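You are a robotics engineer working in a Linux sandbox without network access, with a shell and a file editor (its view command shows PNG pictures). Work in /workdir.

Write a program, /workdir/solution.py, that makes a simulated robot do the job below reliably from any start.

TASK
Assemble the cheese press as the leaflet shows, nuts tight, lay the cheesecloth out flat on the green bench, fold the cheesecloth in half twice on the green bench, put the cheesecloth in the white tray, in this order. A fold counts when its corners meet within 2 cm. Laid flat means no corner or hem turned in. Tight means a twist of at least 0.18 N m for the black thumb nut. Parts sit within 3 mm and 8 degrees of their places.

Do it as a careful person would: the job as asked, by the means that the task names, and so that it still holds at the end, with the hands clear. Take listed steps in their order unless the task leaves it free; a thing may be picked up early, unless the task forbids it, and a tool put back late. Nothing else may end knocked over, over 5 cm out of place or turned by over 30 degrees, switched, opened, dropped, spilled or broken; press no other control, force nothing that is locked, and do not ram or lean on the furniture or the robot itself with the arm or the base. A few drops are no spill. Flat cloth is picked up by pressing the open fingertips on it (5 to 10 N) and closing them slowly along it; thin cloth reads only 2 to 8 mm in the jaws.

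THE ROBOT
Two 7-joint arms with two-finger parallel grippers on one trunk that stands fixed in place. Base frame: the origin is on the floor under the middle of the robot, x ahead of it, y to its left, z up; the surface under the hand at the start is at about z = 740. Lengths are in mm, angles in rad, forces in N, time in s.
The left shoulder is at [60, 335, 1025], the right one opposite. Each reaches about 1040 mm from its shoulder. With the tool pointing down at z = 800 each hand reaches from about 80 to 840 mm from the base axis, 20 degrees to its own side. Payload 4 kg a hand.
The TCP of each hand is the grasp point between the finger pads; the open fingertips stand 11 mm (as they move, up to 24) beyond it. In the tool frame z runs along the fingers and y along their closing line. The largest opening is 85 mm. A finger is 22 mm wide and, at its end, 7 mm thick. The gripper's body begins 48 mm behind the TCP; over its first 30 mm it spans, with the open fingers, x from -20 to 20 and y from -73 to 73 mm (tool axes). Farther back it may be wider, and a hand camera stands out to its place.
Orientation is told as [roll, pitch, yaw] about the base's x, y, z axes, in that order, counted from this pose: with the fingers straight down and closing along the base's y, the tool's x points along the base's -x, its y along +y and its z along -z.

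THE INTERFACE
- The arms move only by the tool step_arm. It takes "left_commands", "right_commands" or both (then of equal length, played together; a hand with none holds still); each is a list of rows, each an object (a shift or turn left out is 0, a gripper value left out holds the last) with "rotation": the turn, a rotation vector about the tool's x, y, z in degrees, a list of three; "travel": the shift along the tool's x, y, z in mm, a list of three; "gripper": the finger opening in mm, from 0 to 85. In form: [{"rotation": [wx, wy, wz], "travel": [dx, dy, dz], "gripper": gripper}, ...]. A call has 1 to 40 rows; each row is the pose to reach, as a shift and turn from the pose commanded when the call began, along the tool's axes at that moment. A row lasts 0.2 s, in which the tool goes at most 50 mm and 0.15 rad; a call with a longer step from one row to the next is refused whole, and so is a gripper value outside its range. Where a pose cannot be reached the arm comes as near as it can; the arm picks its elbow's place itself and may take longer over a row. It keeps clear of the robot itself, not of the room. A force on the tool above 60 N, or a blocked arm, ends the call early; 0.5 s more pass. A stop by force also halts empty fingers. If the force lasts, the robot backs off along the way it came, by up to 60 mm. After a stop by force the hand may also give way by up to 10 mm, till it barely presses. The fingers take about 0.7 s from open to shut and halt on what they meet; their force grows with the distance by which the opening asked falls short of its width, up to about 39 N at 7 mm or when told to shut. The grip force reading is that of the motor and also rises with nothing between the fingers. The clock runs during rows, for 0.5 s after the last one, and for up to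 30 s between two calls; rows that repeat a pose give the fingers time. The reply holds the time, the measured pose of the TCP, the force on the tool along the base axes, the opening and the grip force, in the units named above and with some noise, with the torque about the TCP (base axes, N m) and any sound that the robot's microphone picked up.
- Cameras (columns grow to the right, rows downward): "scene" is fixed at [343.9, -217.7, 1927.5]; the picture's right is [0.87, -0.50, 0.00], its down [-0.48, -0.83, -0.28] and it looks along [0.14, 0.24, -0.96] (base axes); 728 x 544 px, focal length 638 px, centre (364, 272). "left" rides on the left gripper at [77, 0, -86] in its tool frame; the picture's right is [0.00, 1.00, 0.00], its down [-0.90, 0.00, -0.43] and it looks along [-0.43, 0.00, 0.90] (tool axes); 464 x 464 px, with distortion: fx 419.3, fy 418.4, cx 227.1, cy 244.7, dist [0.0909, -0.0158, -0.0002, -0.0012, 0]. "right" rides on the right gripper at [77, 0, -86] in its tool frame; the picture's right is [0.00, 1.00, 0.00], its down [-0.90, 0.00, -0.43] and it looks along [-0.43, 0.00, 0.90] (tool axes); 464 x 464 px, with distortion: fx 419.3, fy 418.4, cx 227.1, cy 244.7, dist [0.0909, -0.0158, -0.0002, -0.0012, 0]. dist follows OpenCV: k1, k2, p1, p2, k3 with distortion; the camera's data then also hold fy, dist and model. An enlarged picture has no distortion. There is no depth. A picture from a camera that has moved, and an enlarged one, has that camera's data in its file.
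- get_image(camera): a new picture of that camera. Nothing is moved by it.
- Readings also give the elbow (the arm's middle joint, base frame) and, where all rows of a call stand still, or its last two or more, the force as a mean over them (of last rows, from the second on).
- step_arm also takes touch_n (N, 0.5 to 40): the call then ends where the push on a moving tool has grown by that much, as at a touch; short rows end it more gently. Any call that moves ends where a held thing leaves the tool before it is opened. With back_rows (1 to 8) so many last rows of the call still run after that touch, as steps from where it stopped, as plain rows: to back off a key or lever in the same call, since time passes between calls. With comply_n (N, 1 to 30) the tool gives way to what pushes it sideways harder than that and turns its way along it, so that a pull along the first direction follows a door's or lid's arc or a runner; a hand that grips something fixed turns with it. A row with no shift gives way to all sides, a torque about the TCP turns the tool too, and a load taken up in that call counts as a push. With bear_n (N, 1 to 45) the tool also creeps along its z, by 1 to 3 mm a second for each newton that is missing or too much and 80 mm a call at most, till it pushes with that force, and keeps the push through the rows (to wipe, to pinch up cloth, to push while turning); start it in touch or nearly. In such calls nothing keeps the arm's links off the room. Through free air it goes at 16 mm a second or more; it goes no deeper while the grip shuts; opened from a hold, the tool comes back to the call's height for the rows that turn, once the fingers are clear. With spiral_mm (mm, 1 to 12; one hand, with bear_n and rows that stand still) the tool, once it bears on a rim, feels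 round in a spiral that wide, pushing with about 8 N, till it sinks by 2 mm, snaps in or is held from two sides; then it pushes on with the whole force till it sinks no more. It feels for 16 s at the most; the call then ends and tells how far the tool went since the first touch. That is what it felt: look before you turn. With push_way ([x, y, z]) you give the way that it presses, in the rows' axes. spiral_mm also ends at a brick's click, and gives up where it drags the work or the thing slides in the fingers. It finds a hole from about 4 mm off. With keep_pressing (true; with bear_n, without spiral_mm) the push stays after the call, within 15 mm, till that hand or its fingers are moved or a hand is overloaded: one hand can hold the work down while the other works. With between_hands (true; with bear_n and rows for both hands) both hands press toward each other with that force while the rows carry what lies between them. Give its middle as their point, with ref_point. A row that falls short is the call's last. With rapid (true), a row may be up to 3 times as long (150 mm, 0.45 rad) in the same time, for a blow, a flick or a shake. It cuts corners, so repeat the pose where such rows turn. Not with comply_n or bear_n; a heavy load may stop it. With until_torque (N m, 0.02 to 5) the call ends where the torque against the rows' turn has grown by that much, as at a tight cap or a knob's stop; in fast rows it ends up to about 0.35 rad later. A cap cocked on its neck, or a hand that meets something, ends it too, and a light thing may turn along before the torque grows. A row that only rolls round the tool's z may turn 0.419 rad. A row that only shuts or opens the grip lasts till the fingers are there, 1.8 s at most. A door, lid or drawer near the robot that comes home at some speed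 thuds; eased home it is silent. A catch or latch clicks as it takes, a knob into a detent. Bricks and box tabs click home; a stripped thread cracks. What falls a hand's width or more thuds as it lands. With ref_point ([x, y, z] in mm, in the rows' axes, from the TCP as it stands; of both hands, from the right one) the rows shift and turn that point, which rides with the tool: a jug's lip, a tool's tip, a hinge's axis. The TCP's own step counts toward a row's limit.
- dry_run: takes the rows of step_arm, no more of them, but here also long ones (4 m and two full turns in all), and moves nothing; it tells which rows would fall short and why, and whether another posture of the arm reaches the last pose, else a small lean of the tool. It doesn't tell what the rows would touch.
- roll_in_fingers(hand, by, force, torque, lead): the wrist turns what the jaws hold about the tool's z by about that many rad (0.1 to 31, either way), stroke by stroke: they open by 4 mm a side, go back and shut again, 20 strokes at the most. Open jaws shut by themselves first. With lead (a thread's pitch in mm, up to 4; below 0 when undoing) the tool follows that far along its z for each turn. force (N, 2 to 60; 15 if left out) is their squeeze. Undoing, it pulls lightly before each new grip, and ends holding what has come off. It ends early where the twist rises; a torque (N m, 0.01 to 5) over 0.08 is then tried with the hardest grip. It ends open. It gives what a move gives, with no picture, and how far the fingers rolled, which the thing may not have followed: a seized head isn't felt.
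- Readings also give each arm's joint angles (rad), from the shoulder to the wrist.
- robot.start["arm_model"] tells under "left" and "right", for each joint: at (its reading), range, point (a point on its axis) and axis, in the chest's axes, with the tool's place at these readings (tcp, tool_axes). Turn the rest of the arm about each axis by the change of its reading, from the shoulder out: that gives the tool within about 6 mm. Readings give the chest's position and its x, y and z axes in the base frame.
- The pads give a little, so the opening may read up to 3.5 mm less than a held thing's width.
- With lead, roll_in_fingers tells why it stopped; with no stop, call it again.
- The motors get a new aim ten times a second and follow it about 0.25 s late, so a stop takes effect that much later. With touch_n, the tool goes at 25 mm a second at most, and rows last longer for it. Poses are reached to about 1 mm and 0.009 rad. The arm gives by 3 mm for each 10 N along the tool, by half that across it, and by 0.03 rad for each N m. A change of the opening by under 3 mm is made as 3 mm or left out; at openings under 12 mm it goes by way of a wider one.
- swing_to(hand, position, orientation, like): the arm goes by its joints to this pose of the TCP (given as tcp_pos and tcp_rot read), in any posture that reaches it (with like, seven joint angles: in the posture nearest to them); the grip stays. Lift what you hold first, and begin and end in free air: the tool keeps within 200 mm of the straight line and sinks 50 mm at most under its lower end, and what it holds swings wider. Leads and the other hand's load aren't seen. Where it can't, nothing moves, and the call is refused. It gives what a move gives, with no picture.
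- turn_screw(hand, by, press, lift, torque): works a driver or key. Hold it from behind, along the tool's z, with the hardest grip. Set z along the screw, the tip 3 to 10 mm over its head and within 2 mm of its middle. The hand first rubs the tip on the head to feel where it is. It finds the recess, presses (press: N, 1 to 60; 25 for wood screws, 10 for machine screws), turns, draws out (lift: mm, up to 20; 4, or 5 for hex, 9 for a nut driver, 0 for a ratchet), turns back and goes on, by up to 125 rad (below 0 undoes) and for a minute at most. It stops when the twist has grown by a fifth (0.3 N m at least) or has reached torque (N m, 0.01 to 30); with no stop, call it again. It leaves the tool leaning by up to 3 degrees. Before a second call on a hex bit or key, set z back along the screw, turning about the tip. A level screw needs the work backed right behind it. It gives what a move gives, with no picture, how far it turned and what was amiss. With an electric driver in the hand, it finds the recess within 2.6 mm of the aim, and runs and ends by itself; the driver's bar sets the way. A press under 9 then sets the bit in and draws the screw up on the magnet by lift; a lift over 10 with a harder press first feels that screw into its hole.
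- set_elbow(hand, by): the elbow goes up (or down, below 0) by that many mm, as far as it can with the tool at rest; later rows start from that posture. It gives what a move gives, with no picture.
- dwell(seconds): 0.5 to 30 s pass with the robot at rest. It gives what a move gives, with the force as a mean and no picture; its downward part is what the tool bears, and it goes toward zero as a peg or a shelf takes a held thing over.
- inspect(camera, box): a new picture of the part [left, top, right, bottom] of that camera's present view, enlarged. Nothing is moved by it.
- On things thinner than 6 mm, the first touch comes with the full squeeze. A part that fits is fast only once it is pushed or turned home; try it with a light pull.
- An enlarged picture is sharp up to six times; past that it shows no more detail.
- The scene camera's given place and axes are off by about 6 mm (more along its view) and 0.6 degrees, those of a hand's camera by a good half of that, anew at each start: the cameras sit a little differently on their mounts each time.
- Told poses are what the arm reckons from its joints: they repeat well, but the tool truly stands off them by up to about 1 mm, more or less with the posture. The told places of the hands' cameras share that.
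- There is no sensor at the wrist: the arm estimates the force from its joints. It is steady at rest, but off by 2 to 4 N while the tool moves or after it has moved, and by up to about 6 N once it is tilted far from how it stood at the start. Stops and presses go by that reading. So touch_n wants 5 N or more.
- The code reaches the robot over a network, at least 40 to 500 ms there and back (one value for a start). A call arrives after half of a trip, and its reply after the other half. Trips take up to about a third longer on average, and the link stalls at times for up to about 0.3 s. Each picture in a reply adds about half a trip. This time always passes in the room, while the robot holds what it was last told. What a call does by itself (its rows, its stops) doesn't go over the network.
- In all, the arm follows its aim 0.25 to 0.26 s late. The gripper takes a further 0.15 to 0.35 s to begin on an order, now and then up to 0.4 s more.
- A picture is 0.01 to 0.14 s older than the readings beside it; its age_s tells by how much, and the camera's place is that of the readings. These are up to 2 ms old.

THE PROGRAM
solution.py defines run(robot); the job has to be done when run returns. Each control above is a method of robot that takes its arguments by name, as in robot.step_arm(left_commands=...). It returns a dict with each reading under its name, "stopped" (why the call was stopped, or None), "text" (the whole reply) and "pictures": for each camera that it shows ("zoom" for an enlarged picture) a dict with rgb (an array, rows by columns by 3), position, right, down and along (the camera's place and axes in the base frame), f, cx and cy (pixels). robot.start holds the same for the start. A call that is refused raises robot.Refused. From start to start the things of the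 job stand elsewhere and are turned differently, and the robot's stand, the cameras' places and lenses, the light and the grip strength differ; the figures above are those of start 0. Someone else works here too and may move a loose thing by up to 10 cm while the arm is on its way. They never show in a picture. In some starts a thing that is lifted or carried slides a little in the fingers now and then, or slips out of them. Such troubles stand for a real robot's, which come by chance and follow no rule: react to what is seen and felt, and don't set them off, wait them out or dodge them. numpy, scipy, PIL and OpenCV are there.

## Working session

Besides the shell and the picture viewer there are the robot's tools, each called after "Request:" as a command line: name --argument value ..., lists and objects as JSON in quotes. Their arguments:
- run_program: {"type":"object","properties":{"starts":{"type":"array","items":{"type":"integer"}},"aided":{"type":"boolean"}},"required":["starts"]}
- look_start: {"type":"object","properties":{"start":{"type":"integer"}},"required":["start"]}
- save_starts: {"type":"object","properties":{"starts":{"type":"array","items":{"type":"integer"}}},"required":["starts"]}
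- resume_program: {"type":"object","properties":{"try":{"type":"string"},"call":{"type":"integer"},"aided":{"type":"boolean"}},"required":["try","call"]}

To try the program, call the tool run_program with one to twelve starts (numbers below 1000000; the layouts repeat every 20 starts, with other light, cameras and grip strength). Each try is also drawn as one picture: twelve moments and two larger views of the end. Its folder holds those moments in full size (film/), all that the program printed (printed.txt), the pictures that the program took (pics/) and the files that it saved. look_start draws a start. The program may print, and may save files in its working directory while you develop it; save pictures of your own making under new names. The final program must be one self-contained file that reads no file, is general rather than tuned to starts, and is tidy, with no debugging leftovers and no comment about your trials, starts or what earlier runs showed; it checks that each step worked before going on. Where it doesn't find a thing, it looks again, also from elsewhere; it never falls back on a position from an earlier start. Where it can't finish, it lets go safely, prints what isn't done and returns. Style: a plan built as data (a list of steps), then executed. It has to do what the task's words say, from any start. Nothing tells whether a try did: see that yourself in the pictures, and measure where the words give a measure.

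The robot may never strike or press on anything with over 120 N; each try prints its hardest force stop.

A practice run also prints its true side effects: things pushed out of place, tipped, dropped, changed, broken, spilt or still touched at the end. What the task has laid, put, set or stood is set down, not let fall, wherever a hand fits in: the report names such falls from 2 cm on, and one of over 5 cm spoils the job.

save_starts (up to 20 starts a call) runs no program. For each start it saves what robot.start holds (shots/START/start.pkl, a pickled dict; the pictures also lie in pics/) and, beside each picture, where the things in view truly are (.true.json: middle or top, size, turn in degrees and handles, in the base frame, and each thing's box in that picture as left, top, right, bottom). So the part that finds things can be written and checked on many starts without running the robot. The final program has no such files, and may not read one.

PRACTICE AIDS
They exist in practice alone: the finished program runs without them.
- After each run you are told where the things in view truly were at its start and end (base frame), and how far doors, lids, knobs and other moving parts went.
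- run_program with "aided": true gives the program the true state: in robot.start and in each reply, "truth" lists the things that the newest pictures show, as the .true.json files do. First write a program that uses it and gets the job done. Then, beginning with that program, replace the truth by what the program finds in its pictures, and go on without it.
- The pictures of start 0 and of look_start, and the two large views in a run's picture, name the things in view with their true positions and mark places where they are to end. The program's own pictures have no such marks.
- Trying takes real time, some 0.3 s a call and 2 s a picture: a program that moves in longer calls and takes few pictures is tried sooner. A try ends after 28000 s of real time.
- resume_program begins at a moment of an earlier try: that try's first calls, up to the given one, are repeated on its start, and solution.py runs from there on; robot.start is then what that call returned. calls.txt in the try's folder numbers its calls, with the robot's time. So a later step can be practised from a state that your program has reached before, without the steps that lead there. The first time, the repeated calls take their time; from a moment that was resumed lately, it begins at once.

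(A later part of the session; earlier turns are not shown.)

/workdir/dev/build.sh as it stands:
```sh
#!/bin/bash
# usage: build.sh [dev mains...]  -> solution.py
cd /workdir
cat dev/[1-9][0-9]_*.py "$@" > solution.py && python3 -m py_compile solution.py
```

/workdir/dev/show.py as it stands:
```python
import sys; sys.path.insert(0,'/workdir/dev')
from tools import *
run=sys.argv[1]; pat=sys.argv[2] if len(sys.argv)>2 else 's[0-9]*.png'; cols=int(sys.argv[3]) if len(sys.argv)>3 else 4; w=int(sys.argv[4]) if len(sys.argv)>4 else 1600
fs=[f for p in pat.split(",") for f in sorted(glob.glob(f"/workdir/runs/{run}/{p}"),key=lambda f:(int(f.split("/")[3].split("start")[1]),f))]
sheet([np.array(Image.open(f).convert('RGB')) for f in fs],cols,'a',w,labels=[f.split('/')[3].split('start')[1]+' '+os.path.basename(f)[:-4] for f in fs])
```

Request:
run_program --starts '[35,55,75,95,115,135,155]' --aided true

```text
start 35: the program ran to its end; ended at 107 s after 47 calls; force stops 0; side effects: none; picture: runs/015_start35/film.png
truly, at the start (base frame, mm): cheese press base middle [602.0, 333.0, 810.0], turned 13.0 degrees; cheese hoop middle [368.0, 473.0, 775.0], turned 126.0 degrees; wooden follower middle [390.0, 350.0, 784.0], turned -90.0 degrees; press bar middle [280.0, 410.0, 766.0], turned -90.0 degrees; black thumb nut middle [455.0, 239.0, 753.0], turned 79.0 degrees; black thumb nut middle [401.0, 242.0, 757.0], turned 103.0 degrees; cheesecloth middle [404.0, 48.0, 749.0], its own corners [[528.0, -50.0, 741.0], [552.0, 120.0, 741.0], [261.0, 140.0, 741.0], [279.0, -79.0, 741.0]], 58% lying open; green bench top [613.0, -70.0, 740.0], turned -90.0 degrees; cloth tray top [527.0, -281.0, 744.0], turned -94.0 degrees; white tray middle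 [527.0, -281.0, 755.0], turned -94.0 degrees; press parts board middle [350.0, 375.0, 748.0], turned -90.0 degrees; cheese press leaflet middle [881.0, 36.0, 873.0], turned -95.0 degrees
truly, at the end (base frame, mm): cheese press base middle [602.0, 333.0, 810.0], turned 13.0 degrees; cheese hoop middle [368.0, 473.0, 775.0], turned 126.0 degrees; wooden follower middle [390.0, 350.0, 784.0], turned -90.0 degrees; press bar middle [280.0, 410.0, 766.0], turned -90.0 degrees; black thumb nut middle [455.0, 239.0, 753.0], turned 79.0 degrees; black thumb nut middle [401.0, 242.0, 757.0], turned 103.0 degrees; cheesecloth middle [505.0, -268.0, 756.0], its own corners [[606.0, -370.0, 745.0], [609.0, -247.0, 745.0], [495.0, -323.0, 746.0], [443.0, -337.0, 745.0]], 30% lying open; green bench top [613.0, -70.0, 740.0], turned -90.0 degrees; cloth tray top [527.0, -281.0, 744.0], turned -94.0 degrees; press parts board middle [350.0, 375.0, 748.0], turned -90.0 degrees; white tray middle [527.0, -281.0, 755.0], turned -94.0 degrees; brown shorts middle [611.0, -532.0, 772.0], its own corners (two of the hem, then the upper outer ends) [[568.0, -493.0, 741.0], [588.0, -600.0, 741.0], [616.0, -611.0, 763.0], [524.0, -500.0, 741.0]], the middle of its top edge [624.0, -612.0, 791.0], 21% lying open

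start 55: the program ran to its end; ended at 122 s after 47 calls; force stops 0; side effects: none; picture: runs/015_start55/film.png
truly, at the start (base frame, mm): cheese press base middle [602.0, 333.0, 810.0], turned 13.0 degrees; cheese hoop middle [368.0, 473.0, 775.0], turned 126.0 degrees; wooden follower middle [390.0, 350.0, 784.0], turned -90.0 degrees; press bar middle [280.0, 410.0, 766.0], turned -90.0 degrees; black thumb nut middle [455.0, 240.0, 753.0], turned 79.0 degrees; black thumb nut middle [401.0, 242.0, 757.0], turned 103.0 degrees; cheesecloth middle [404.0, 48.0, 749.0], its own corners [[528.0, -50.0, 741.0], [552.0, 120.0, 741.0], [261.0, 140.0, 741.0], [279.0, -79.0, 741.0]], 58% lying open; green bench top [613.0, -70.0, 740.0], turned -90.0 degrees; cloth tray top [527.0, -281.0, 744.0], turned -94.0 degrees; white tray middle [527.0, -281.0, 755.0], turned -94.0 degrees; press parts board middle [350.0, 375.0, 748.0], turned -90.0 degrees
truly, at the end (base frame, mm): cheese press base middle [602.0, 333.0, 810.0], turned 13.0 degrees; cheese hoop middle [368.0, 473.0, 775.0], turned 126.0 degrees; wooden follower middle [390.0, 350.0, 784.0], turned -90.0 degrees; press bar middle [280.0, 410.0, 766.0], turned -90.0 degrees; black thumb nut middle [455.0, 240.0, 753.0], turned 79.0 degrees; black thumb nut middle [401.0, 242.0, 757.0], turned 103.0 degrees; cheesecloth middle [514.0, -270.0, 753.0], its own corners [[619.0, -380.0, 745.0], [607.0, -300.0, 744.0], [470.0, -336.0, 745.0], [414.0, -360.0, 756.0]], 32% lying open; green bench top [613.0, -70.0, 740.0], turned -90.0 degrees; cloth tray top [527.0, -281.0, 744.0], turned -94.0 degrees; press parts board middle [350.0, 375.0, 748.0], turned -90.0 degrees; white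 tray middle [527.0, -281.0, 755.0], turned -94.0 degrees; brown shorts middle [611.0, -532.0, 772.0], its own corners (two of the hem, then the upper outer ends) [[568.0, -493.0, 741.0], [588.0, -599.0, 741.0], [616.0, -611.0, 763.0], [525.0, -500.0, 741.0]], the middle of its top edge [625.0, -612.0, 791.0], 21% lying open

start 75: the program ran to its end; ended at 102 s after 47 calls; force stops 0; side effects: none; picture: runs/015_start75/film.png
truly, at the start (base frame, mm): cheese press base middle [602.0, 333.0, 810.0], turned 13.0 degrees; cheese hoop middle [368.0, 473.0, 775.0], turned 126.0 degrees; wooden follower middle [390.0, 350.0, 784.0], turned -90.0 degrees; press bar middle [280.0, 410.0, 766.0], turned -90.0 degrees; black thumb nut middle [455.0, 239.0, 753.0], turned 79.0 degrees; black thumb nut middle [401.0, 242.0, 757.0], turned 103.0 degrees; cheesecloth middle [404.0, 48.0, 749.0], its own corners [[528.0, -50.0, 741.0], [552.0, 120.0, 741.0], [261.0, 140.0, 741.0], [279.0, -79.0, 741.0]], 58% lying open; green bench top [613.0, -70.0, 740.0], turned -90.0 degrees; cloth tray top [527.0, -281.0, 744.0], turned -94.0 degrees; press parts board middle [350.0, 375.0, 748.0], turned -90.0 degrees; white tray middle [527.0, -281.0, 755.0], turned -94.0 degrees
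truly, at the end (base frame, mm): cheese press base middle [602.0, 333.0, 810.0], turned 13.0 degrees; cheese hoop middle [368.0, 473.0, 775.0], turned 126.0 degrees; wooden follower middle [390.0, 350.0, 784.0], turned -90.0 degrees; press bar middle [280.0, 410.0, 766.0], turned -90.0 degrees; black thumb nut middle [455.0, 239.0, 753.0], turned 79.0 degrees; black thumb nut middle [401.0, 242.0, 757.0], turned 103.0 degrees; cheesecloth middle [511.0, -274.0, 755.0], its own corners [[613.0, -347.0, 745.0], [625.0, -289.0, 746.0], [441.0, -383.0, 745.0], [407.0, -337.0, 745.0]], 28% lying open; green bench top [613.0, -70.0, 740.0], turned -90.0 degrees; cloth tray top [527.0, -281.0, 744.0], turned -94.0 degrees; press parts board middle [350.0, 375.0, 748.0], turned -90.0 degrees; white tray middle [527.0, -281.0, 755.0], turned -94.0 degrees; brown shorts middle [611.0, -532.0, 772.0], its own corners (two of the hem, then the upper outer ends) [[568.0, -493.0, 741.0], [588.0, -600.0, 741.0], [616.0, -611.0, 763.0], [525.0, -500.0, 741.0]], the middle of its top edge [624.0, -612.0, 791.0], 21% lying open

start 95: the program ran to its end; ended at 126 s after 47 calls; force stops 0; side effects: none; picture: runs/015_start95/film.png
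truly, at the start (base frame, mm): cheese press base middle [602.0, 333.0, 810.0], turned 13.0 degrees; cheese hoop middle [368.0, 473.0, 775.0], turned 126.0 degrees; wooden follower middle [390.0, 350.0, 784.0], turned -90.0 degrees; press bar middle [280.0, 410.0, 766.0], turned -90.0 degrees; black thumb nut middle [455.0, 240.0, 753.0], turned 79.0 degrees; black thumb nut middle [401.0, 242.0, 757.0], turned 103.0 degrees; cheesecloth middle [404.0, 48.0, 749.0], its own corners [[528.0, -50.0, 741.0], [552.0, 120.0, 741.0], [261.0, 140.0, 741.0], [279.0, -79.0, 741.0]], 58% lying open; green bench top [613.0, -70.0, 740.0], turned -90.0 degrees; cloth tray top [527.0, -281.0, 744.0], turned -94.0 degrees; press parts board middle [350.0, 375.0, 748.0], turned -90.0 degrees; white tray middle [527.0, -281.0, 755.0], turned -94.0 degrees
truly, at the end (base frame, mm): cheese press base middle [602.0, 333.0, 810.0], turned 13.0 degrees; cheese hoop middle [368.0, 473.0, 775.0], turned 126.0 degrees; wooden follower middle [390.0, 350.0, 784.0], turned -90.0 degrees; press bar middle [280.0, 410.0, 766.0], turned -90.0 degrees; black thumb nut middle [455.0, 240.0, 753.0], turned 79.0 degrees; black thumb nut middle [401.0, 242.0, 757.0], turned 103.0 degrees; cheesecloth middle [532.0, -278.0, 757.0], its own corners [[602.0, -314.0, 750.0], [578.0, -219.0, 744.0], [478.0, -346.0, 764.0], [477.0, -312.0, 745.0]], 30% lying open; green bench top [613.0, -70.0, 740.0], turned -90.0 degrees; cloth tray top [527.0, -281.0, 744.0], turned -94.0 degrees; press parts board middle [350.0, 375.0, 748.0], turned -90.0 degrees; white tray middle [527.0, -281.0, 755.0], turned -94.0 degrees; brown shorts middle [611.0, -532.0, 772.0], its own corners (two of the hem, then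 the upper outer ends) [[568.0, -493.0, 741.0], [588.0, -599.0, 741.0], [616.0, -611.0, 763.0], [525.0, -500.0, 741.0]], the middle of its top edge [625.0, -612.0, 791.0], 21% lying open

start 115: the program ran to its end; ended at 102 s after 47 calls; force stops 0; side effects: none; picture: runs/015_start115/film.png
truly, at the start (base frame, mm): cheese press base middle [602.0, 333.0, 810.0], turned 13.0 degrees; cheese hoop middle [368.0, 473.0, 775.0], turned 126.0 degrees; wooden follower middle [390.0, 350.0, 784.0], turned -90.0 degrees; press bar middle [280.0, 410.0, 766.0], turned -90.0 degrees; black thumb nut middle [455.0, 240.0, 753.0], turned 79.0 degrees; black thumb nut middle [401.0, 242.0, 757.0], turned 103.0 degrees; cheesecloth middle [404.0, 48.0, 749.0], its own corners [[528.0, -50.0, 741.0], [552.0, 120.0, 741.0], [261.0, 140.0, 741.0], [279.0, -79.0, 741.0]], 58% lying open; green bench top [613.0, -70.0, 740.0], turned -90.0 degrees; cloth tray top [527.0, -281.0, 744.0], turned -94.0 degrees; press parts board middle [350.0, 375.0, 748.0], turned -90.0 degrees; white tray middle [527.0, -281.0, 755.0], turned -94.0 degrees
truly, at the end (base frame, mm): cheese press base middle [602.0, 333.0, 810.0], turned 13.0 degrees; cheese hoop middle [368.0, 473.0, 775.0], turned 126.0 degrees; wooden follower middle [390.0, 350.0, 784.0], turned -90.0 degrees; press bar middle [280.0, 410.0, 766.0], turned -90.0 degrees; black thumb nut middle [455.0, 240.0, 753.0], turned 79.0 degrees; black thumb nut middle [401.0, 242.0, 757.0], turned 103.0 degrees; cheesecloth middle [515.0, -273.0, 753.0], its own corners [[629.0, -374.0, 745.0], [607.0, -266.0, 745.0], [473.0, -330.0, 745.0], [501.0, -377.0, 752.0]], 35% lying open; green bench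 top [613.0, -70.0, 740.0], turned -90.0 degrees; cloth tray top [527.0, -281.0, 744.0], turned -94.0 degrees; press parts board middle [350.0, 375.0, 748.0], turned -90.0 degrees; white tray middle [527.0, -281.0, 755.0], turned -94.0 degrees; brown shorts middle [611.0, -532.0, 772.0], its own corners (two of the hem, then the upper outer ends) [[568.0, -493.0, 741.0], [588.0, -599.0, 741.0], [616.0, -611.0, 763.0], [525.0, -500.0, 741.0]], the middle of its top edge [625.0, -612.0, 791.0], 21% lying open

start 135: the program ran to its end; ended at 109 s after 47 calls; force stops 0; side effects: none; picture: runs/015_start135/film.png
truly, at the start (base frame, mm): cheese press base middle [602.0, 333.0, 810.0], turned 13.0 degrees; cheese hoop middle [368.0, 473.0, 775.0], turned 126.0 degrees; wooden follower middle [390.0, 350.0, 784.0], turned -90.0 degrees; press bar middle [280.0, 410.0, 766.0], turned -90.0 degrees; black thumb nut middle [455.0, 239.0, 753.0], turned 79.0 degrees; black thumb nut middle [401.0, 242.0, 757.0], turned 103.0 degrees; cheesecloth middle [404.0, 48.0, 749.0], its own corners [[528.0, -50.0, 741.0], [552.0, 120.0, 741.0], [261.0, 140.0, 741.0], [279.0, -79.0, 741.0]], 58% lying open; green bench top [613.0, -70.0, 740.0], turned -90.0 degrees; cloth tray top [527.0, -281.0, 744.0], turned -94.0 degrees; press parts board middle [350.0, 375.0, 748.0], turned -90.0 degrees; white tray middle [527.0, -281.0, 755.0], turned -94.0 degrees
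truly, at the end (base frame, mm): cheese press base middle [602.0, 333.0, 810.0], turned 13.0 degrees; cheese hoop middle [368.0, 473.0, 775.0], turned 126.0 degrees; wooden follower middle [390.0, 350.0, 784.0], turned -90.0 degrees; press bar middle [280.0, 410.0, 766.0], turned -90.0 degrees; black thumb nut middle [455.0, 239.0, 753.0], turned 79.0 degrees; black thumb nut middle [401.0, 242.0, 757.0], turned 103.0 degrees; cheesecloth middle [510.0, -270.0, 755.0], its own corners [[597.0, -363.0, 745.0], [644.0, -268.0, 747.0], [445.0, -372.0, 745.0], [494.0, -365.0, 745.0]], 30% lying open; green bench top [613.0, -70.0, 740.0], turned -90.0 degrees; cloth tray top [527.0, -281.0, 744.0], turned -94.0 degrees; press parts board middle [350.0, 375.0, 748.0], turned -90.0 degrees; white tray middle [527.0, -281.0, 755.0], turned -94.0 degrees; brown shorts middle [611.0, -532.0, 772.0], its own corners (two of the hem, then the upper outer ends) [[568.0, -493.0, 741.0], [588.0, -600.0, 741.0], [616.0, -611.0, 763.0], [525.0, -500.0, 741.0]], the middle of its top edge [624.0, -612.0, 791.0], 21% lying open

start 155: the program ran to its end; ended at 103 s after 47 calls; force stops 0; side effects: none; picture: runs/015_start155/film.png
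truly, at the start (base frame, mm): cheese press base middle [602.0, 333.0, 810.0], turned 13.0 degrees; cheese hoop middle [368.0, 473.0, 775.0], turned 126.0 degrees; wooden follower middle [390.0, 350.0, 784.0], turned -90.0 degrees; press bar middle [280.0, 410.0, 766.0], turned -90.0 degrees; black thumb nut middle [455.0, 239.0, 753.0], turned 79.0 degrees; black thumb nut middle [401.0, 242.0, 757.0], turned 103.0 degrees; cheesecloth middle [404.0, 48.0, 749.0], its own corners [[528.0, -50.0, 741.0], [552.0, 120.0, 741.0], [261.0, 140.0, 741.0], [279.0, -79.0, 741.0]], 58% lying open; green bench top [613.0, -70.0, 740.0], turned -90.0 degrees; cloth tray top [527.0, -281.0, 744.0], turned -94.0 degrees; press parts board middle [350.0, 375.0, 748.0], turned -90.0 degrees; white tray middle [527.0, -281.0, 755.0], turned -94.0 degrees
truly, at the end (base frame, mm): cheese press base middle [602.0, 333.0, 810.0], turned 13.0 degrees; cheese hoop middle [368.0, 473.0, 775.0], turned 126.0 degrees; wooden follower middle [390.0, 350.0, 784.0], turned -90.0 degrees; press bar middle [280.0, 410.0, 766.0], turned -90.0 degrees; black thumb nut middle [455.0, 239.0, 753.0], turned 79.0 degrees; black thumb nut middle [401.0, 242.0, 757.0], turned 103.0 degrees; cheesecloth middle [492.0, -274.0, 755.0], its own corners [[550.0, -358.0, 746.0], [634.0, -289.0, 746.0], [442.0, -363.0, 745.0], [384.0, -331.0, 741.0]], 37% lying open; green bench top [613.0, -70.0, 740.0], turned -90.0 degrees; cloth tray top [525.0, -281.0, 744.0], turned -94.0 degrees; press parts board middle [350.0, 375.0, 748.0], turned -90.0 degrees; white tray middle [525.0, -281.0, 755.0], turned -94.0 degrees; brown shorts middle [611.0, -532.0, 772.0], its own corners (two of the hem, then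 the upper outer ends) [[568.0, -493.0, 741.0], [588.0, -600.0, 741.0], [616.0, -611.0, 763.0], [525.0, -500.0, 741.0]], the middle of its top edge [624.0, -612.0, 791.0], 21% lying open
```

```bash
cd /workdir; for n in 35 55 75 95 115 135 155; do grep -E "variant|hem|miss|spread|widths|shut|#|!!" runs/015_start$n/log.txt | cut -c1-150 | sed -E 's/(\.[0-9])[0-9]+/\1/g' | tr '\n' ';'; echo; done; python3 dev/show.py '015_start*' 's*fold1.png,s*fold2.png,s*tray.png' 7 1960
```

```text
variant 0 0 38 8 50;shut [2.0, 3.2];hem 298.0;shut [2.9, 1.7];miss [-44.  14.] [-66.  16.];shut [8.1, 2.0];spread 237.0;shut [5.5, 2.3];spread 188.8;
variant 8 8 38 8 50;shut [2.0, 3.2];hem 290.6;shut [2.0, 2.0];miss [-58.   4.] [-77.   8.];shut [2.0, 2.0];spread 187.5;shut [5.2, 2.8];spread 205.9;
variant 15 15 38 8 50;shut [2.0, 2.0];hem 298.1;shut [2.0, 2.0];miss [-31.   1.] [-31.   5.];shut [2.4, 2.0];spread 212.6;shut [4.0, 2.8];spread 223.2;
variant 8 8 44 14 80;shut [1.9, 1.9];hem 296.0;shut [4.1, 1.9];miss [-65.   5.] [-56.   9.];shut [3.5, 4.9];spread 143.1;shut [1.9, 6.8];spread 161.6;
variant 8 15 38 14 30;shut [1.9, 1.9];hem 297.0;shut [4.3, 2.4];miss [-77.   3.] [-78.   9.];shut [3.6, 1.9];spread 155.4;shut [6.0, 5.3];spread 162.0;
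variant 15 8 44 8 80;shut [2.4, 2.0];hem 292.0;shut [4.8, 4.1];miss [-27.   5.] [-34.   9.];shut [2.4, 4.1];spread 200.3;shut [2.7, 3.6];spread 224.5;
variant 4 4 32 8 50;shut [2.7, 4.0];hem 296.0;shut [2.1, 1.7];miss [-46.  15.] [-75.  18.];shut [4.4, 2.1];spread 245.5;shut [3.6, 3.1];spread 253.5;
```

View /workdir/v/a.png

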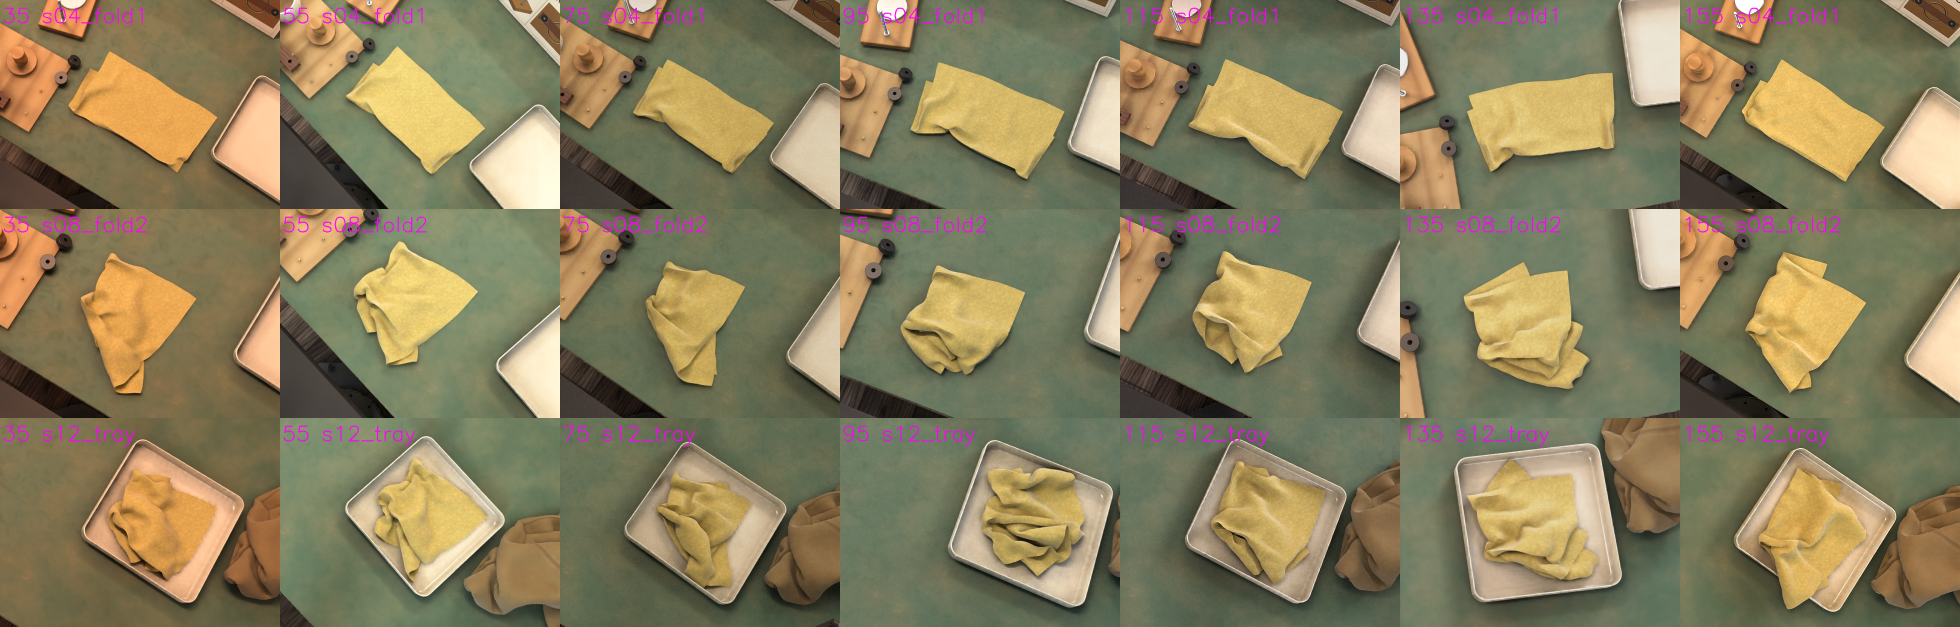

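```bash
cd /workdir; sed -i 's/o1,o2,op,rel,dr=\[.*\]\[v\]/o1,o2,op,rel,dr=[(22,25,38,8,50),(25,30,38,8,50),(28,20,38,8,50),(31,35,38,8,50),(34,28,38,8,50),(37,32,38,8,50),(30,38,44,8,50)][v]/' dev/main_c10.py; dev/build.sh dev/aid.py dev/cl.py dev/main_c10.py
```

```text
(no output)
```

Request:
run_program --starts '[35,55,75,95,115,135,155]' --aided true

```text
start 35: the program ran to its end; ended at 108 s after 47 calls; force stops 0; side effects: none; picture: runs/016_start35/film.png
truly, at the start (base frame, mm): cheese press base middle [602.0, 333.0, 810.0], turned 13.0 degrees; cheese hoop middle [368.0, 473.0, 775.0], turned 126.0 degrees; wooden follower middle [390.0, 350.0, 784.0], turned -90.0 degrees; press bar middle [280.0, 410.0, 766.0], turned -90.0 degrees; black thumb nut middle [455.0, 239.0, 753.0], turned 79.0 degrees; black thumb nut middle [401.0, 242.0, 757.0], turned 103.0 degrees; cheesecloth middle [404.0, 48.0, 749.0], its own corners [[528.0, -50.0, 741.0], [552.0, 120.0, 741.0], [261.0, 140.0, 741.0], [279.0, -79.0, 741.0]], 58% lying open; green bench top [613.0, -70.0, 740.0], turned -90.0 degrees; cloth tray top [527.0, -281.0, 744.0], turned -94.0 degrees; white tray middle [527.0, -281.0, 755.0], turned -94.0 degrees; press parts board middle [350.0, 375.0, 748.0], turned -90.0 degrees; cheese press leaflet middle [881.0, 36.0, 873.0], turned -95.0 degrees
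truly, at the end (base frame, mm): cheese press base middle [602.0, 333.0, 810.0], turned 13.0 degrees; cheese hoop middle [368.0, 473.0, 775.0], turned 126.0 degrees; wooden follower middle [390.0, 350.0, 784.0], turned -90.0 degrees; press bar middle [280.0, 410.0, 766.0], turned -90.0 degrees; black thumb nut middle [455.0, 239.0, 753.0], turned 79.0 degrees; black thumb nut middle [401.0, 242.0, 757.0], turned 103.0 degrees; cheesecloth middle [508.0, -278.0, 755.0], its own corners [[602.0, -308.0, 745.0], [560.0, -246.0, 745.0], [427.0, -391.0, 759.0], [411.0, -354.0, 745.0]], 29% lying open; green bench top [613.0, -70.0, 740.0], turned -90.0 degrees; cloth tray top [527.0, -281.0, 744.0], turned -94.0 degrees; press parts board middle [350.0, 375.0, 748.0], turned -90.0 degrees; white tray middle [527.0, -281.0, 755.0], turned -94.0 degrees; brown shorts middle [611.0, -532.0, 772.0], its own corners (two of the hem, then the upper outer ends) [[568.0, -493.0, 741.0], [588.0, -600.0, 741.0], [616.0, -611.0, 763.0], [525.0, -500.0, 741.0]], the middle of its top edge [624.0, -612.0, 791.0], 21% lying open

start 55: the program ran to its end; ended at 121 s after 47 calls; force stops 0; side effects: none; picture: runs/016_start55/film.png
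truly, at the start (base frame, mm): cheese press base middle [602.0, 333.0, 810.0], turned 13.0 degrees; cheese hoop middle [368.0, 473.0, 775.0], turned 126.0 degrees; wooden follower middle [390.0, 350.0, 784.0], turned -90.0 degrees; press bar middle [280.0, 410.0, 766.0], turned -90.0 degrees; black thumb nut middle [455.0, 240.0, 753.0], turned 79.0 degrees; black thumb nut middle [401.0, 242.0, 757.0], turned 103.0 degrees; cheesecloth middle [404.0, 48.0, 749.0], its own corners [[528.0, -50.0, 741.0], [552.0, 120.0, 741.0], [261.0, 140.0, 741.0], [279.0, -79.0, 741.0]], 58% lying open; green bench top [613.0, -70.0, 740.0], turned -90.0 degrees; cloth tray top [527.0, -281.0, 744.0], turned -94.0 degrees; white tray middle [527.0, -281.0, 755.0], turned -94.0 degrees; press parts board middle [350.0, 375.0, 748.0], turned -90.0 degrees
truly, at the end (base frame, mm): cheese press base middle [602.0, 333.0, 810.0], turned 13.0 degrees; cheese hoop middle [368.0, 473.0, 775.0], turned 126.0 degrees; wooden follower middle [390.0, 350.0, 784.0], turned -90.0 degrees; press bar middle [280.0, 410.0, 766.0], turned -90.0 degrees; black thumb nut middle [455.0, 240.0, 753.0], turned 79.0 degrees; black thumb nut middle [401.0, 242.0, 757.0], turned 103.0 degrees; cheesecloth middle [515.0, -276.0, 756.0], its own corners [[616.0, -282.0, 747.0], [557.0, -331.0, 746.0], [418.0, -345.0, 745.0], [479.0, -375.0, 762.0]], 32% lying open; green bench top [613.0, -70.0, 740.0], turned -90.0 degrees; cloth tray top [527.0, -281.0, 744.0], turned -94.0 degrees; press parts board middle [350.0, 375.0, 748.0], turned -90.0 degrees; white tray middle [527.0, -281.0, 755.0], turned -94.0 degrees; brown shorts middle [611.0, -532.0, 772.0], its own corners (two of the hem, then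 the upper outer ends) [[568.0, -493.0, 741.0], [588.0, -599.0, 741.0], [616.0, -611.0, 763.0], [525.0, -500.0, 741.0]], the middle of its top edge [625.0, -612.0, 791.0], 21% lying open

start 75: the program ran to its end; ended at 101 s after 47 calls; force stops 0; side effects: none; picture: runs/016_start75/film.png
truly, at the start (base frame, mm): cheese press base middle [602.0, 333.0, 810.0], turned 13.0 degrees; cheese hoop middle [368.0, 473.0, 775.0], turned 126.0 degrees; wooden follower middle [390.0, 350.0, 784.0], turned -90.0 degrees; press bar middle [280.0, 410.0, 766.0], turned -90.0 degrees; black thumb nut middle [455.0, 239.0, 753.0], turned 79.0 degrees; black thumb nut middle [401.0, 242.0, 757.0], turned 103.0 degrees; cheesecloth middle [404.0, 48.0, 749.0], its own corners [[528.0, -50.0, 741.0], [552.0, 120.0, 741.0], [261.0, 140.0, 741.0], [279.0, -79.0, 741.0]], 58% lying open; green bench top [613.0, -70.0, 740.0], turned -90.0 degrees; cloth tray top [527.0, -281.0, 744.0], turned -94.0 degrees; press parts board middle [350.0, 375.0, 748.0], turned -90.0 degrees; white tray middle [527.0, -281.0, 755.0], turned -94.0 degrees
truly, at the end (base frame, mm): cheese press base middle [602.0, 333.0, 810.0], turned 13.0 degrees; cheese hoop middle [368.0, 473.0, 775.0], turned 126.0 degrees; wooden follower middle [390.0, 350.0, 784.0], turned -90.0 degrees; press bar middle [280.0, 410.0, 766.0], turned -90.0 degrees; black thumb nut middle [455.0, 239.0, 753.0], turned 79.0 degrees; black thumb nut middle [401.0, 242.0, 757.0], turned 103.0 degrees; cheesecloth middle [513.0, -265.0, 756.0], its own corners [[584.0, -311.0, 745.0], [605.0, -310.0, 745.0], [502.0, -360.0, 745.0], [413.0, -338.0, 758.0]], 27% lying open; green bench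 top [613.0, -70.0, 740.0], turned -90.0 degrees; cloth tray top [527.0, -281.0, 744.0], turned -94.0 degrees; press parts board middle [350.0, 375.0, 748.0], turned -90.0 degrees; white tray middle [527.0, -281.0, 755.0], turned -94.0 degrees; brown shorts middle [611.0, -532.0, 772.0], its own corners (two of the hem, then the upper outer ends) [[568.0, -493.0, 741.0], [588.0, -600.0, 741.0], [616.0, -611.0, 763.0], [525.0, -500.0, 741.0]], the middle of its top edge [624.0, -612.0, 791.0], 21% lying open

start 95: the program ran to its end; ended at 124 s after 47 calls; force stops 0; side effects: none; picture: runs/016_start95/film.png
truly, at the start (base frame, mm): cheese press base middle [602.0, 333.0, 810.0], turned 13.0 degrees; cheese hoop middle [368.0, 473.0, 775.0], turned 126.0 degrees; wooden follower middle [390.0, 350.0, 784.0], turned -90.0 degrees; press bar middle [280.0, 410.0, 766.0], turned -90.0 degrees; black thumb nut middle [455.0, 240.0, 753.0], turned 79.0 degrees; black thumb nut middle [401.0, 242.0, 757.0], turned 103.0 degrees; cheesecloth middle [404.0, 48.0, 749.0], its own corners [[528.0, -50.0, 741.0], [552.0, 120.0, 741.0], [261.0, 140.0, 741.0], [279.0, -79.0, 741.0]], 58% lying open; green bench top [613.0, -70.0, 740.0], turned -90.0 degrees; cloth tray top [527.0, -281.0, 744.0], turned -94.0 degrees; press parts board middle [350.0, 375.0, 748.0], turned -90.0 degrees; white tray middle [527.0, -281.0, 755.0], turned -94.0 degrees
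truly, at the end (base frame, mm): cheese press base middle [602.0, 333.0, 810.0], turned 13.0 degrees; cheese hoop middle [368.0, 473.0, 775.0], turned 126.0 degrees; wooden follower middle [390.0, 350.0, 784.0], turned -90.0 degrees; press bar middle [280.0, 410.0, 766.0], turned -90.0 degrees; black thumb nut middle [455.0, 240.0, 753.0], turned 79.0 degrees; black thumb nut middle [401.0, 242.0, 757.0], turned 103.0 degrees; cheesecloth middle [524.0, -267.0, 751.0], its own corners [[565.0, -331.0, 745.0], [605.0, -323.0, 745.0], [594.0, -365.0, 745.0], [544.0, -348.0, 746.0]], 28% lying open; green bench top [613.0, -70.0, 740.0], turned -90.0 degrees; cloth tray top [527.0, -281.0, 744.0], turned -94.0 degrees; press parts board middle [350.0, 375.0, 748.0], turned -90.0 degrees; white tray middle [527.0, -281.0, 755.0], turned -94.0 degrees; brown shorts middle [611.0, -532.0, 772.0], its own corners (two of the hem, then the upper outer ends) [[568.0, -493.0, 741.0], [588.0, -599.0, 741.0], [616.0, -611.0, 763.0], [525.0, -500.0, 741.0]], the middle of its top edge [625.0, -612.0, 791.0], 21% lying open

start 115: the program ran to its end; ended at 100 s after 47 calls; force stops 0; side effects: none; picture: runs/016_start115/film.png
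truly, at the start (base frame, mm): cheese press base middle [602.0, 333.0, 810.0], turned 13.0 degrees; cheese hoop middle [368.0, 473.0, 775.0], turned 126.0 degrees; wooden follower middle [390.0, 350.0, 784.0], turned -90.0 degrees; press bar middle [280.0, 410.0, 766.0], turned -90.0 degrees; black thumb nut middle [455.0, 240.0, 753.0], turned 79.0 degrees; black thumb nut middle [401.0, 242.0, 757.0], turned 103.0 degrees; cheesecloth middle [404.0, 48.0, 749.0], its own corners [[528.0, -50.0, 741.0], [552.0, 120.0, 741.0], [261.0, 140.0, 741.0], [279.0, -79.0, 741.0]], 58% lying open; green bench top [613.0, -70.0, 740.0], turned -90.0 degrees; cloth tray top [527.0, -281.0, 744.0], turned -94.0 degrees; press parts board middle [350.0, 375.0, 748.0], turned -90.0 degrees; white tray middle [527.0, -281.0, 755.0], turned -94.0 degrees
truly, at the end (base frame, mm): cheese press base middle [602.0, 333.0, 810.0], turned 13.0 degrees; cheese hoop middle [368.0, 473.0, 775.0], turned 126.0 degrees; wooden follower middle [390.0, 350.0, 784.0], turned -90.0 degrees; press bar middle [280.0, 410.0, 766.0], turned -90.0 degrees; black thumb nut middle [455.0, 240.0, 753.0], turned 79.0 degrees; black thumb nut middle [401.0, 242.0, 757.0], turned 103.0 degrees; cheesecloth middle [514.0, -263.0, 753.0], its own corners [[581.0, -352.0, 745.0], [586.0, -308.0, 745.0], [575.0, -341.0, 745.0], [580.0, -328.0, 745.0]], 25% lying open; green bench top [613.0, -70.0, 740.0], turned -90.0 degrees; cloth tray top [527.0, -281.0, 744.0], turned -94.0 degrees; press parts board middle [350.0, 375.0, 748.0], turned -90.0 degrees; white tray middle [527.0, -281.0, 755.0], turned -94.0 degrees; brown shorts middle [611.0, -532.0, 772.0], its own corners (two of the hem, then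 the upper outer ends) [[568.0, -493.0, 741.0], [588.0, -599.0, 741.0], [616.0, -611.0, 763.0], [525.0, -500.0, 741.0]], the middle of its top edge [625.0, -612.0, 791.0], 21% lying open

start 135: the program ran to its end; ended at 110 s after 47 calls; force stops 0; side effects: none; picture: runs/016_start135/film.png
truly, at the start (base frame, mm): cheese press base middle [602.0, 333.0, 810.0], turned 13.0 degrees; cheese hoop middle [368.0, 473.0, 775.0], turned 126.0 degrees; wooden follower middle [390.0, 350.0, 784.0], turned -90.0 degrees; press bar middle [280.0, 410.0, 766.0], turned -90.0 degrees; black thumb nut middle [455.0, 239.0, 753.0], turned 79.0 degrees; black thumb nut middle [401.0, 242.0, 757.0], turned 103.0 degrees; cheesecloth middle [404.0, 48.0, 749.0], its own corners [[528.0, -50.0, 741.0], [552.0, 120.0, 741.0], [261.0, 140.0, 741.0], [279.0, -79.0, 741.0]], 58% lying open; green bench top [613.0, -70.0, 740.0], turned -90.0 degrees; cloth tray top [527.0, -281.0, 744.0], turned -94.0 degrees; press parts board middle [350.0, 375.0, 748.0], turned -90.0 degrees; white tray middle [527.0, -281.0, 755.0], turned -94.0 degrees
truly, at the end (base frame, mm): cheese press base middle [602.0, 333.0, 810.0], turned 13.0 degrees; cheese hoop middle [368.0, 473.0, 775.0], turned 126.0 degrees; wooden follower middle [390.0, 350.0, 784.0], turned -90.0 degrees; press bar middle [280.0, 410.0, 766.0], turned -90.0 degrees; black thumb nut middle [455.0, 239.0, 753.0], turned 79.0 degrees; black thumb nut middle [401.0, 242.0, 757.0], turned 103.0 degrees; cheesecloth middle [495.0, -266.0, 752.0], its own corners [[595.0, -300.0, 745.0], [564.0, -303.0, 745.0], [491.0, -380.0, 745.0], [508.0, -381.0, 753.0]], 29% lying open; green bench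 top [613.0, -70.0, 740.0], turned -90.0 degrees; cloth tray top [527.0, -281.0, 744.0], turned -94.0 degrees; press parts board middle [350.0, 375.0, 748.0], turned -90.0 degrees; white tray middle [527.0, -281.0, 755.0], turned -94.0 degrees; brown shorts middle [611.0, -532.0, 772.0], its own corners (two of the hem, then the upper outer ends) [[568.0, -493.0, 741.0], [588.0, -600.0, 741.0], [616.0, -611.0, 763.0], [525.0, -500.0, 741.0]], the middle of its top edge [624.0, -612.0, 791.0], 21% lying open

start 155: the program ran to its end; ended at 101 s after 47 calls; force stops 0; side effects: none; picture: runs/016_start155/film.png
truly, at the start (base frame, mm): cheese press base middle [602.0, 333.0, 810.0], turned 13.0 degrees; cheese hoop middle [368.0, 473.0, 775.0], turned 126.0 degrees; wooden follower middle [390.0, 350.0, 784.0], turned -90.0 degrees; press bar middle [280.0, 410.0, 766.0], turned -90.0 degrees; black thumb nut middle [455.0, 239.0, 753.0], turned 79.0 degrees; black thumb nut middle [401.0, 242.0, 757.0], turned 103.0 degrees; cheesecloth middle [404.0, 48.0, 749.0], its own corners [[528.0, -50.0, 741.0], [552.0, 120.0, 741.0], [261.0, 140.0, 741.0], [279.0, -79.0, 741.0]], 58% lying open; green bench top [613.0, -70.0, 740.0], turned -90.0 degrees; cloth tray top [527.0, -281.0, 744.0], turned -94.0 degrees; press parts board middle [350.0, 375.0, 748.0], turned -90.0 degrees; white tray middle [527.0, -281.0, 755.0], turned -94.0 degrees
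truly, at the end (base frame, mm): cheese press base middle [602.0, 333.0, 810.0], turned 13.0 degrees; cheese hoop middle [368.0, 473.0, 775.0], turned 126.0 degrees; wooden follower middle [390.0, 350.0, 784.0], turned -90.0 degrees; press bar middle [280.0, 410.0, 766.0], turned -90.0 degrees; black thumb nut middle [455.0, 239.0, 753.0], turned 79.0 degrees; black thumb nut middle [401.0, 242.0, 757.0], turned 103.0 degrees; cheesecloth middle [523.0, -270.0, 755.0], its own corners [[582.0, -277.0, 746.0], [602.0, -340.0, 750.0], [535.0, -399.0, 745.0], [548.0, -287.0, 746.0]], 28% lying open; green bench top [613.0, -70.0, 740.0], turned -90.0 degrees; cloth tray top [527.0, -281.0, 744.0], turned -94.0 degrees; press parts board middle [350.0, 375.0, 748.0], turned -90.0 degrees; white tray middle [527.0, -281.0, 755.0], turned -94.0 degrees; brown shorts middle [611.0, -532.0, 772.0], its own corners (two of the hem, then the upper outer ends) [[568.0, -493.0, 741.0], [588.0, -600.0, 741.0], [616.0, -611.0, 763.0], [525.0, -500.0, 741.0]], the middle of its top edge [624.0, -612.0, 791.0], 21% lying open
```

```bash
cd /workdir; for n in 35 55 75 95 115 135 155; do grep -E "variant|miss|spread|widths|shut|#|!!" runs/016_start$n/log.txt | cut -c1-150 | sed -E 's/(\.[0-9])[0-9]+/\1/g' | tr '\n' ';'; grep cloth runs/016_start$n/log.txt | sed -n 4p; done; python3 dev/show.py '016_start*' 's*fold1.png,s*fold2.png,s*tray.png' 7 1960
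```

```text
variant 22 25 38 8 50;shut [3.5, 2.3];shut [2.3, 2.0];miss [-29.   4.] [-28.   9.];shut [2.0, 2.0];spread 163.7;shut [8.1, 2.9];spread 196.7;   cloth [[476, -37, 741], [480, 46, 741], [386, -6, 754], [356, -61, 741]] top 790.0 open 0.27
variant 25 30 38 8 50;shut [2.0, 2.0];shut [2.0, 2.0];miss [-30.   1.] [-37.   8.];shut [2.0, 2.4];spread 140.4;shut [2.0, 9.2];spread 207.7;   cloth [[499, -14, 741], [429, -21, 741], [361, -40, 741], [452, -33, 747]] top 777.0 open 0.3
variant 28 20 38 8 50;shut [2.0, 2.0];shut [2.0, 2.0];miss [-29.   2.] [-23.   6.];shut [3.2, 2.0];spread 208.8;shut [2.4, 2.8];spread 194.0;   cloth [[476, -19, 741], [474, 64, 741], [383, -64, 741], [299, -50, 750]] top 775.0 open 0.3
variant 31 35 38 8 50;shut [1.9, 1.9];shut [1.9, 1.9];miss [-7.  9.] [-16.   9.];shut [2.4, 1.9];spread 37.9;shut [2.4, 3.2];spread 65.9;   cloth [[465, -38, 742], [481, -8, 742], [469, -44, 741], [459, -32, 744]] top 775.0 open 0.26
variant 34 28 38 8 50;shut [1.9, 1.9];shut [1.9, 1.9];miss [4. 1.] [5. 6.];shut [1.9, 2.4];spread 53.7;shut [4.1, 2.4];spread 44.2;   cloth [[462, -48, 743], [479, 3, 741], [472, -19, 741], [482, -38, 746]] top 769.0 open 0.25
variant 37 32 38 8 50;shut [3.2, 2.0];shut [2.0, 2.4];miss [7. 0.] [5. 9.];shut [2.4, 2.4];spread 64.8;shut [3.2, 2.4];spread 131.2;   cloth [[467, -40, 741], [439, -23, 741], [415, -60, 741], [474, -33, 741]] top 773.0 open 0.29
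variant 30 38 44 8 50;shut [2.7, 4.4];shut [3.1, 4.4];miss [-17.   0.] [ 9. 15.];shut [2.1, 2.7];spread 101.0;shut [7.1, 2.7];spread 130.7;   cloth [[488, -9, 741], [464, -50, 746], [429, -91, 741], [465, 1, 755]] top 774.0 open 0.29
```

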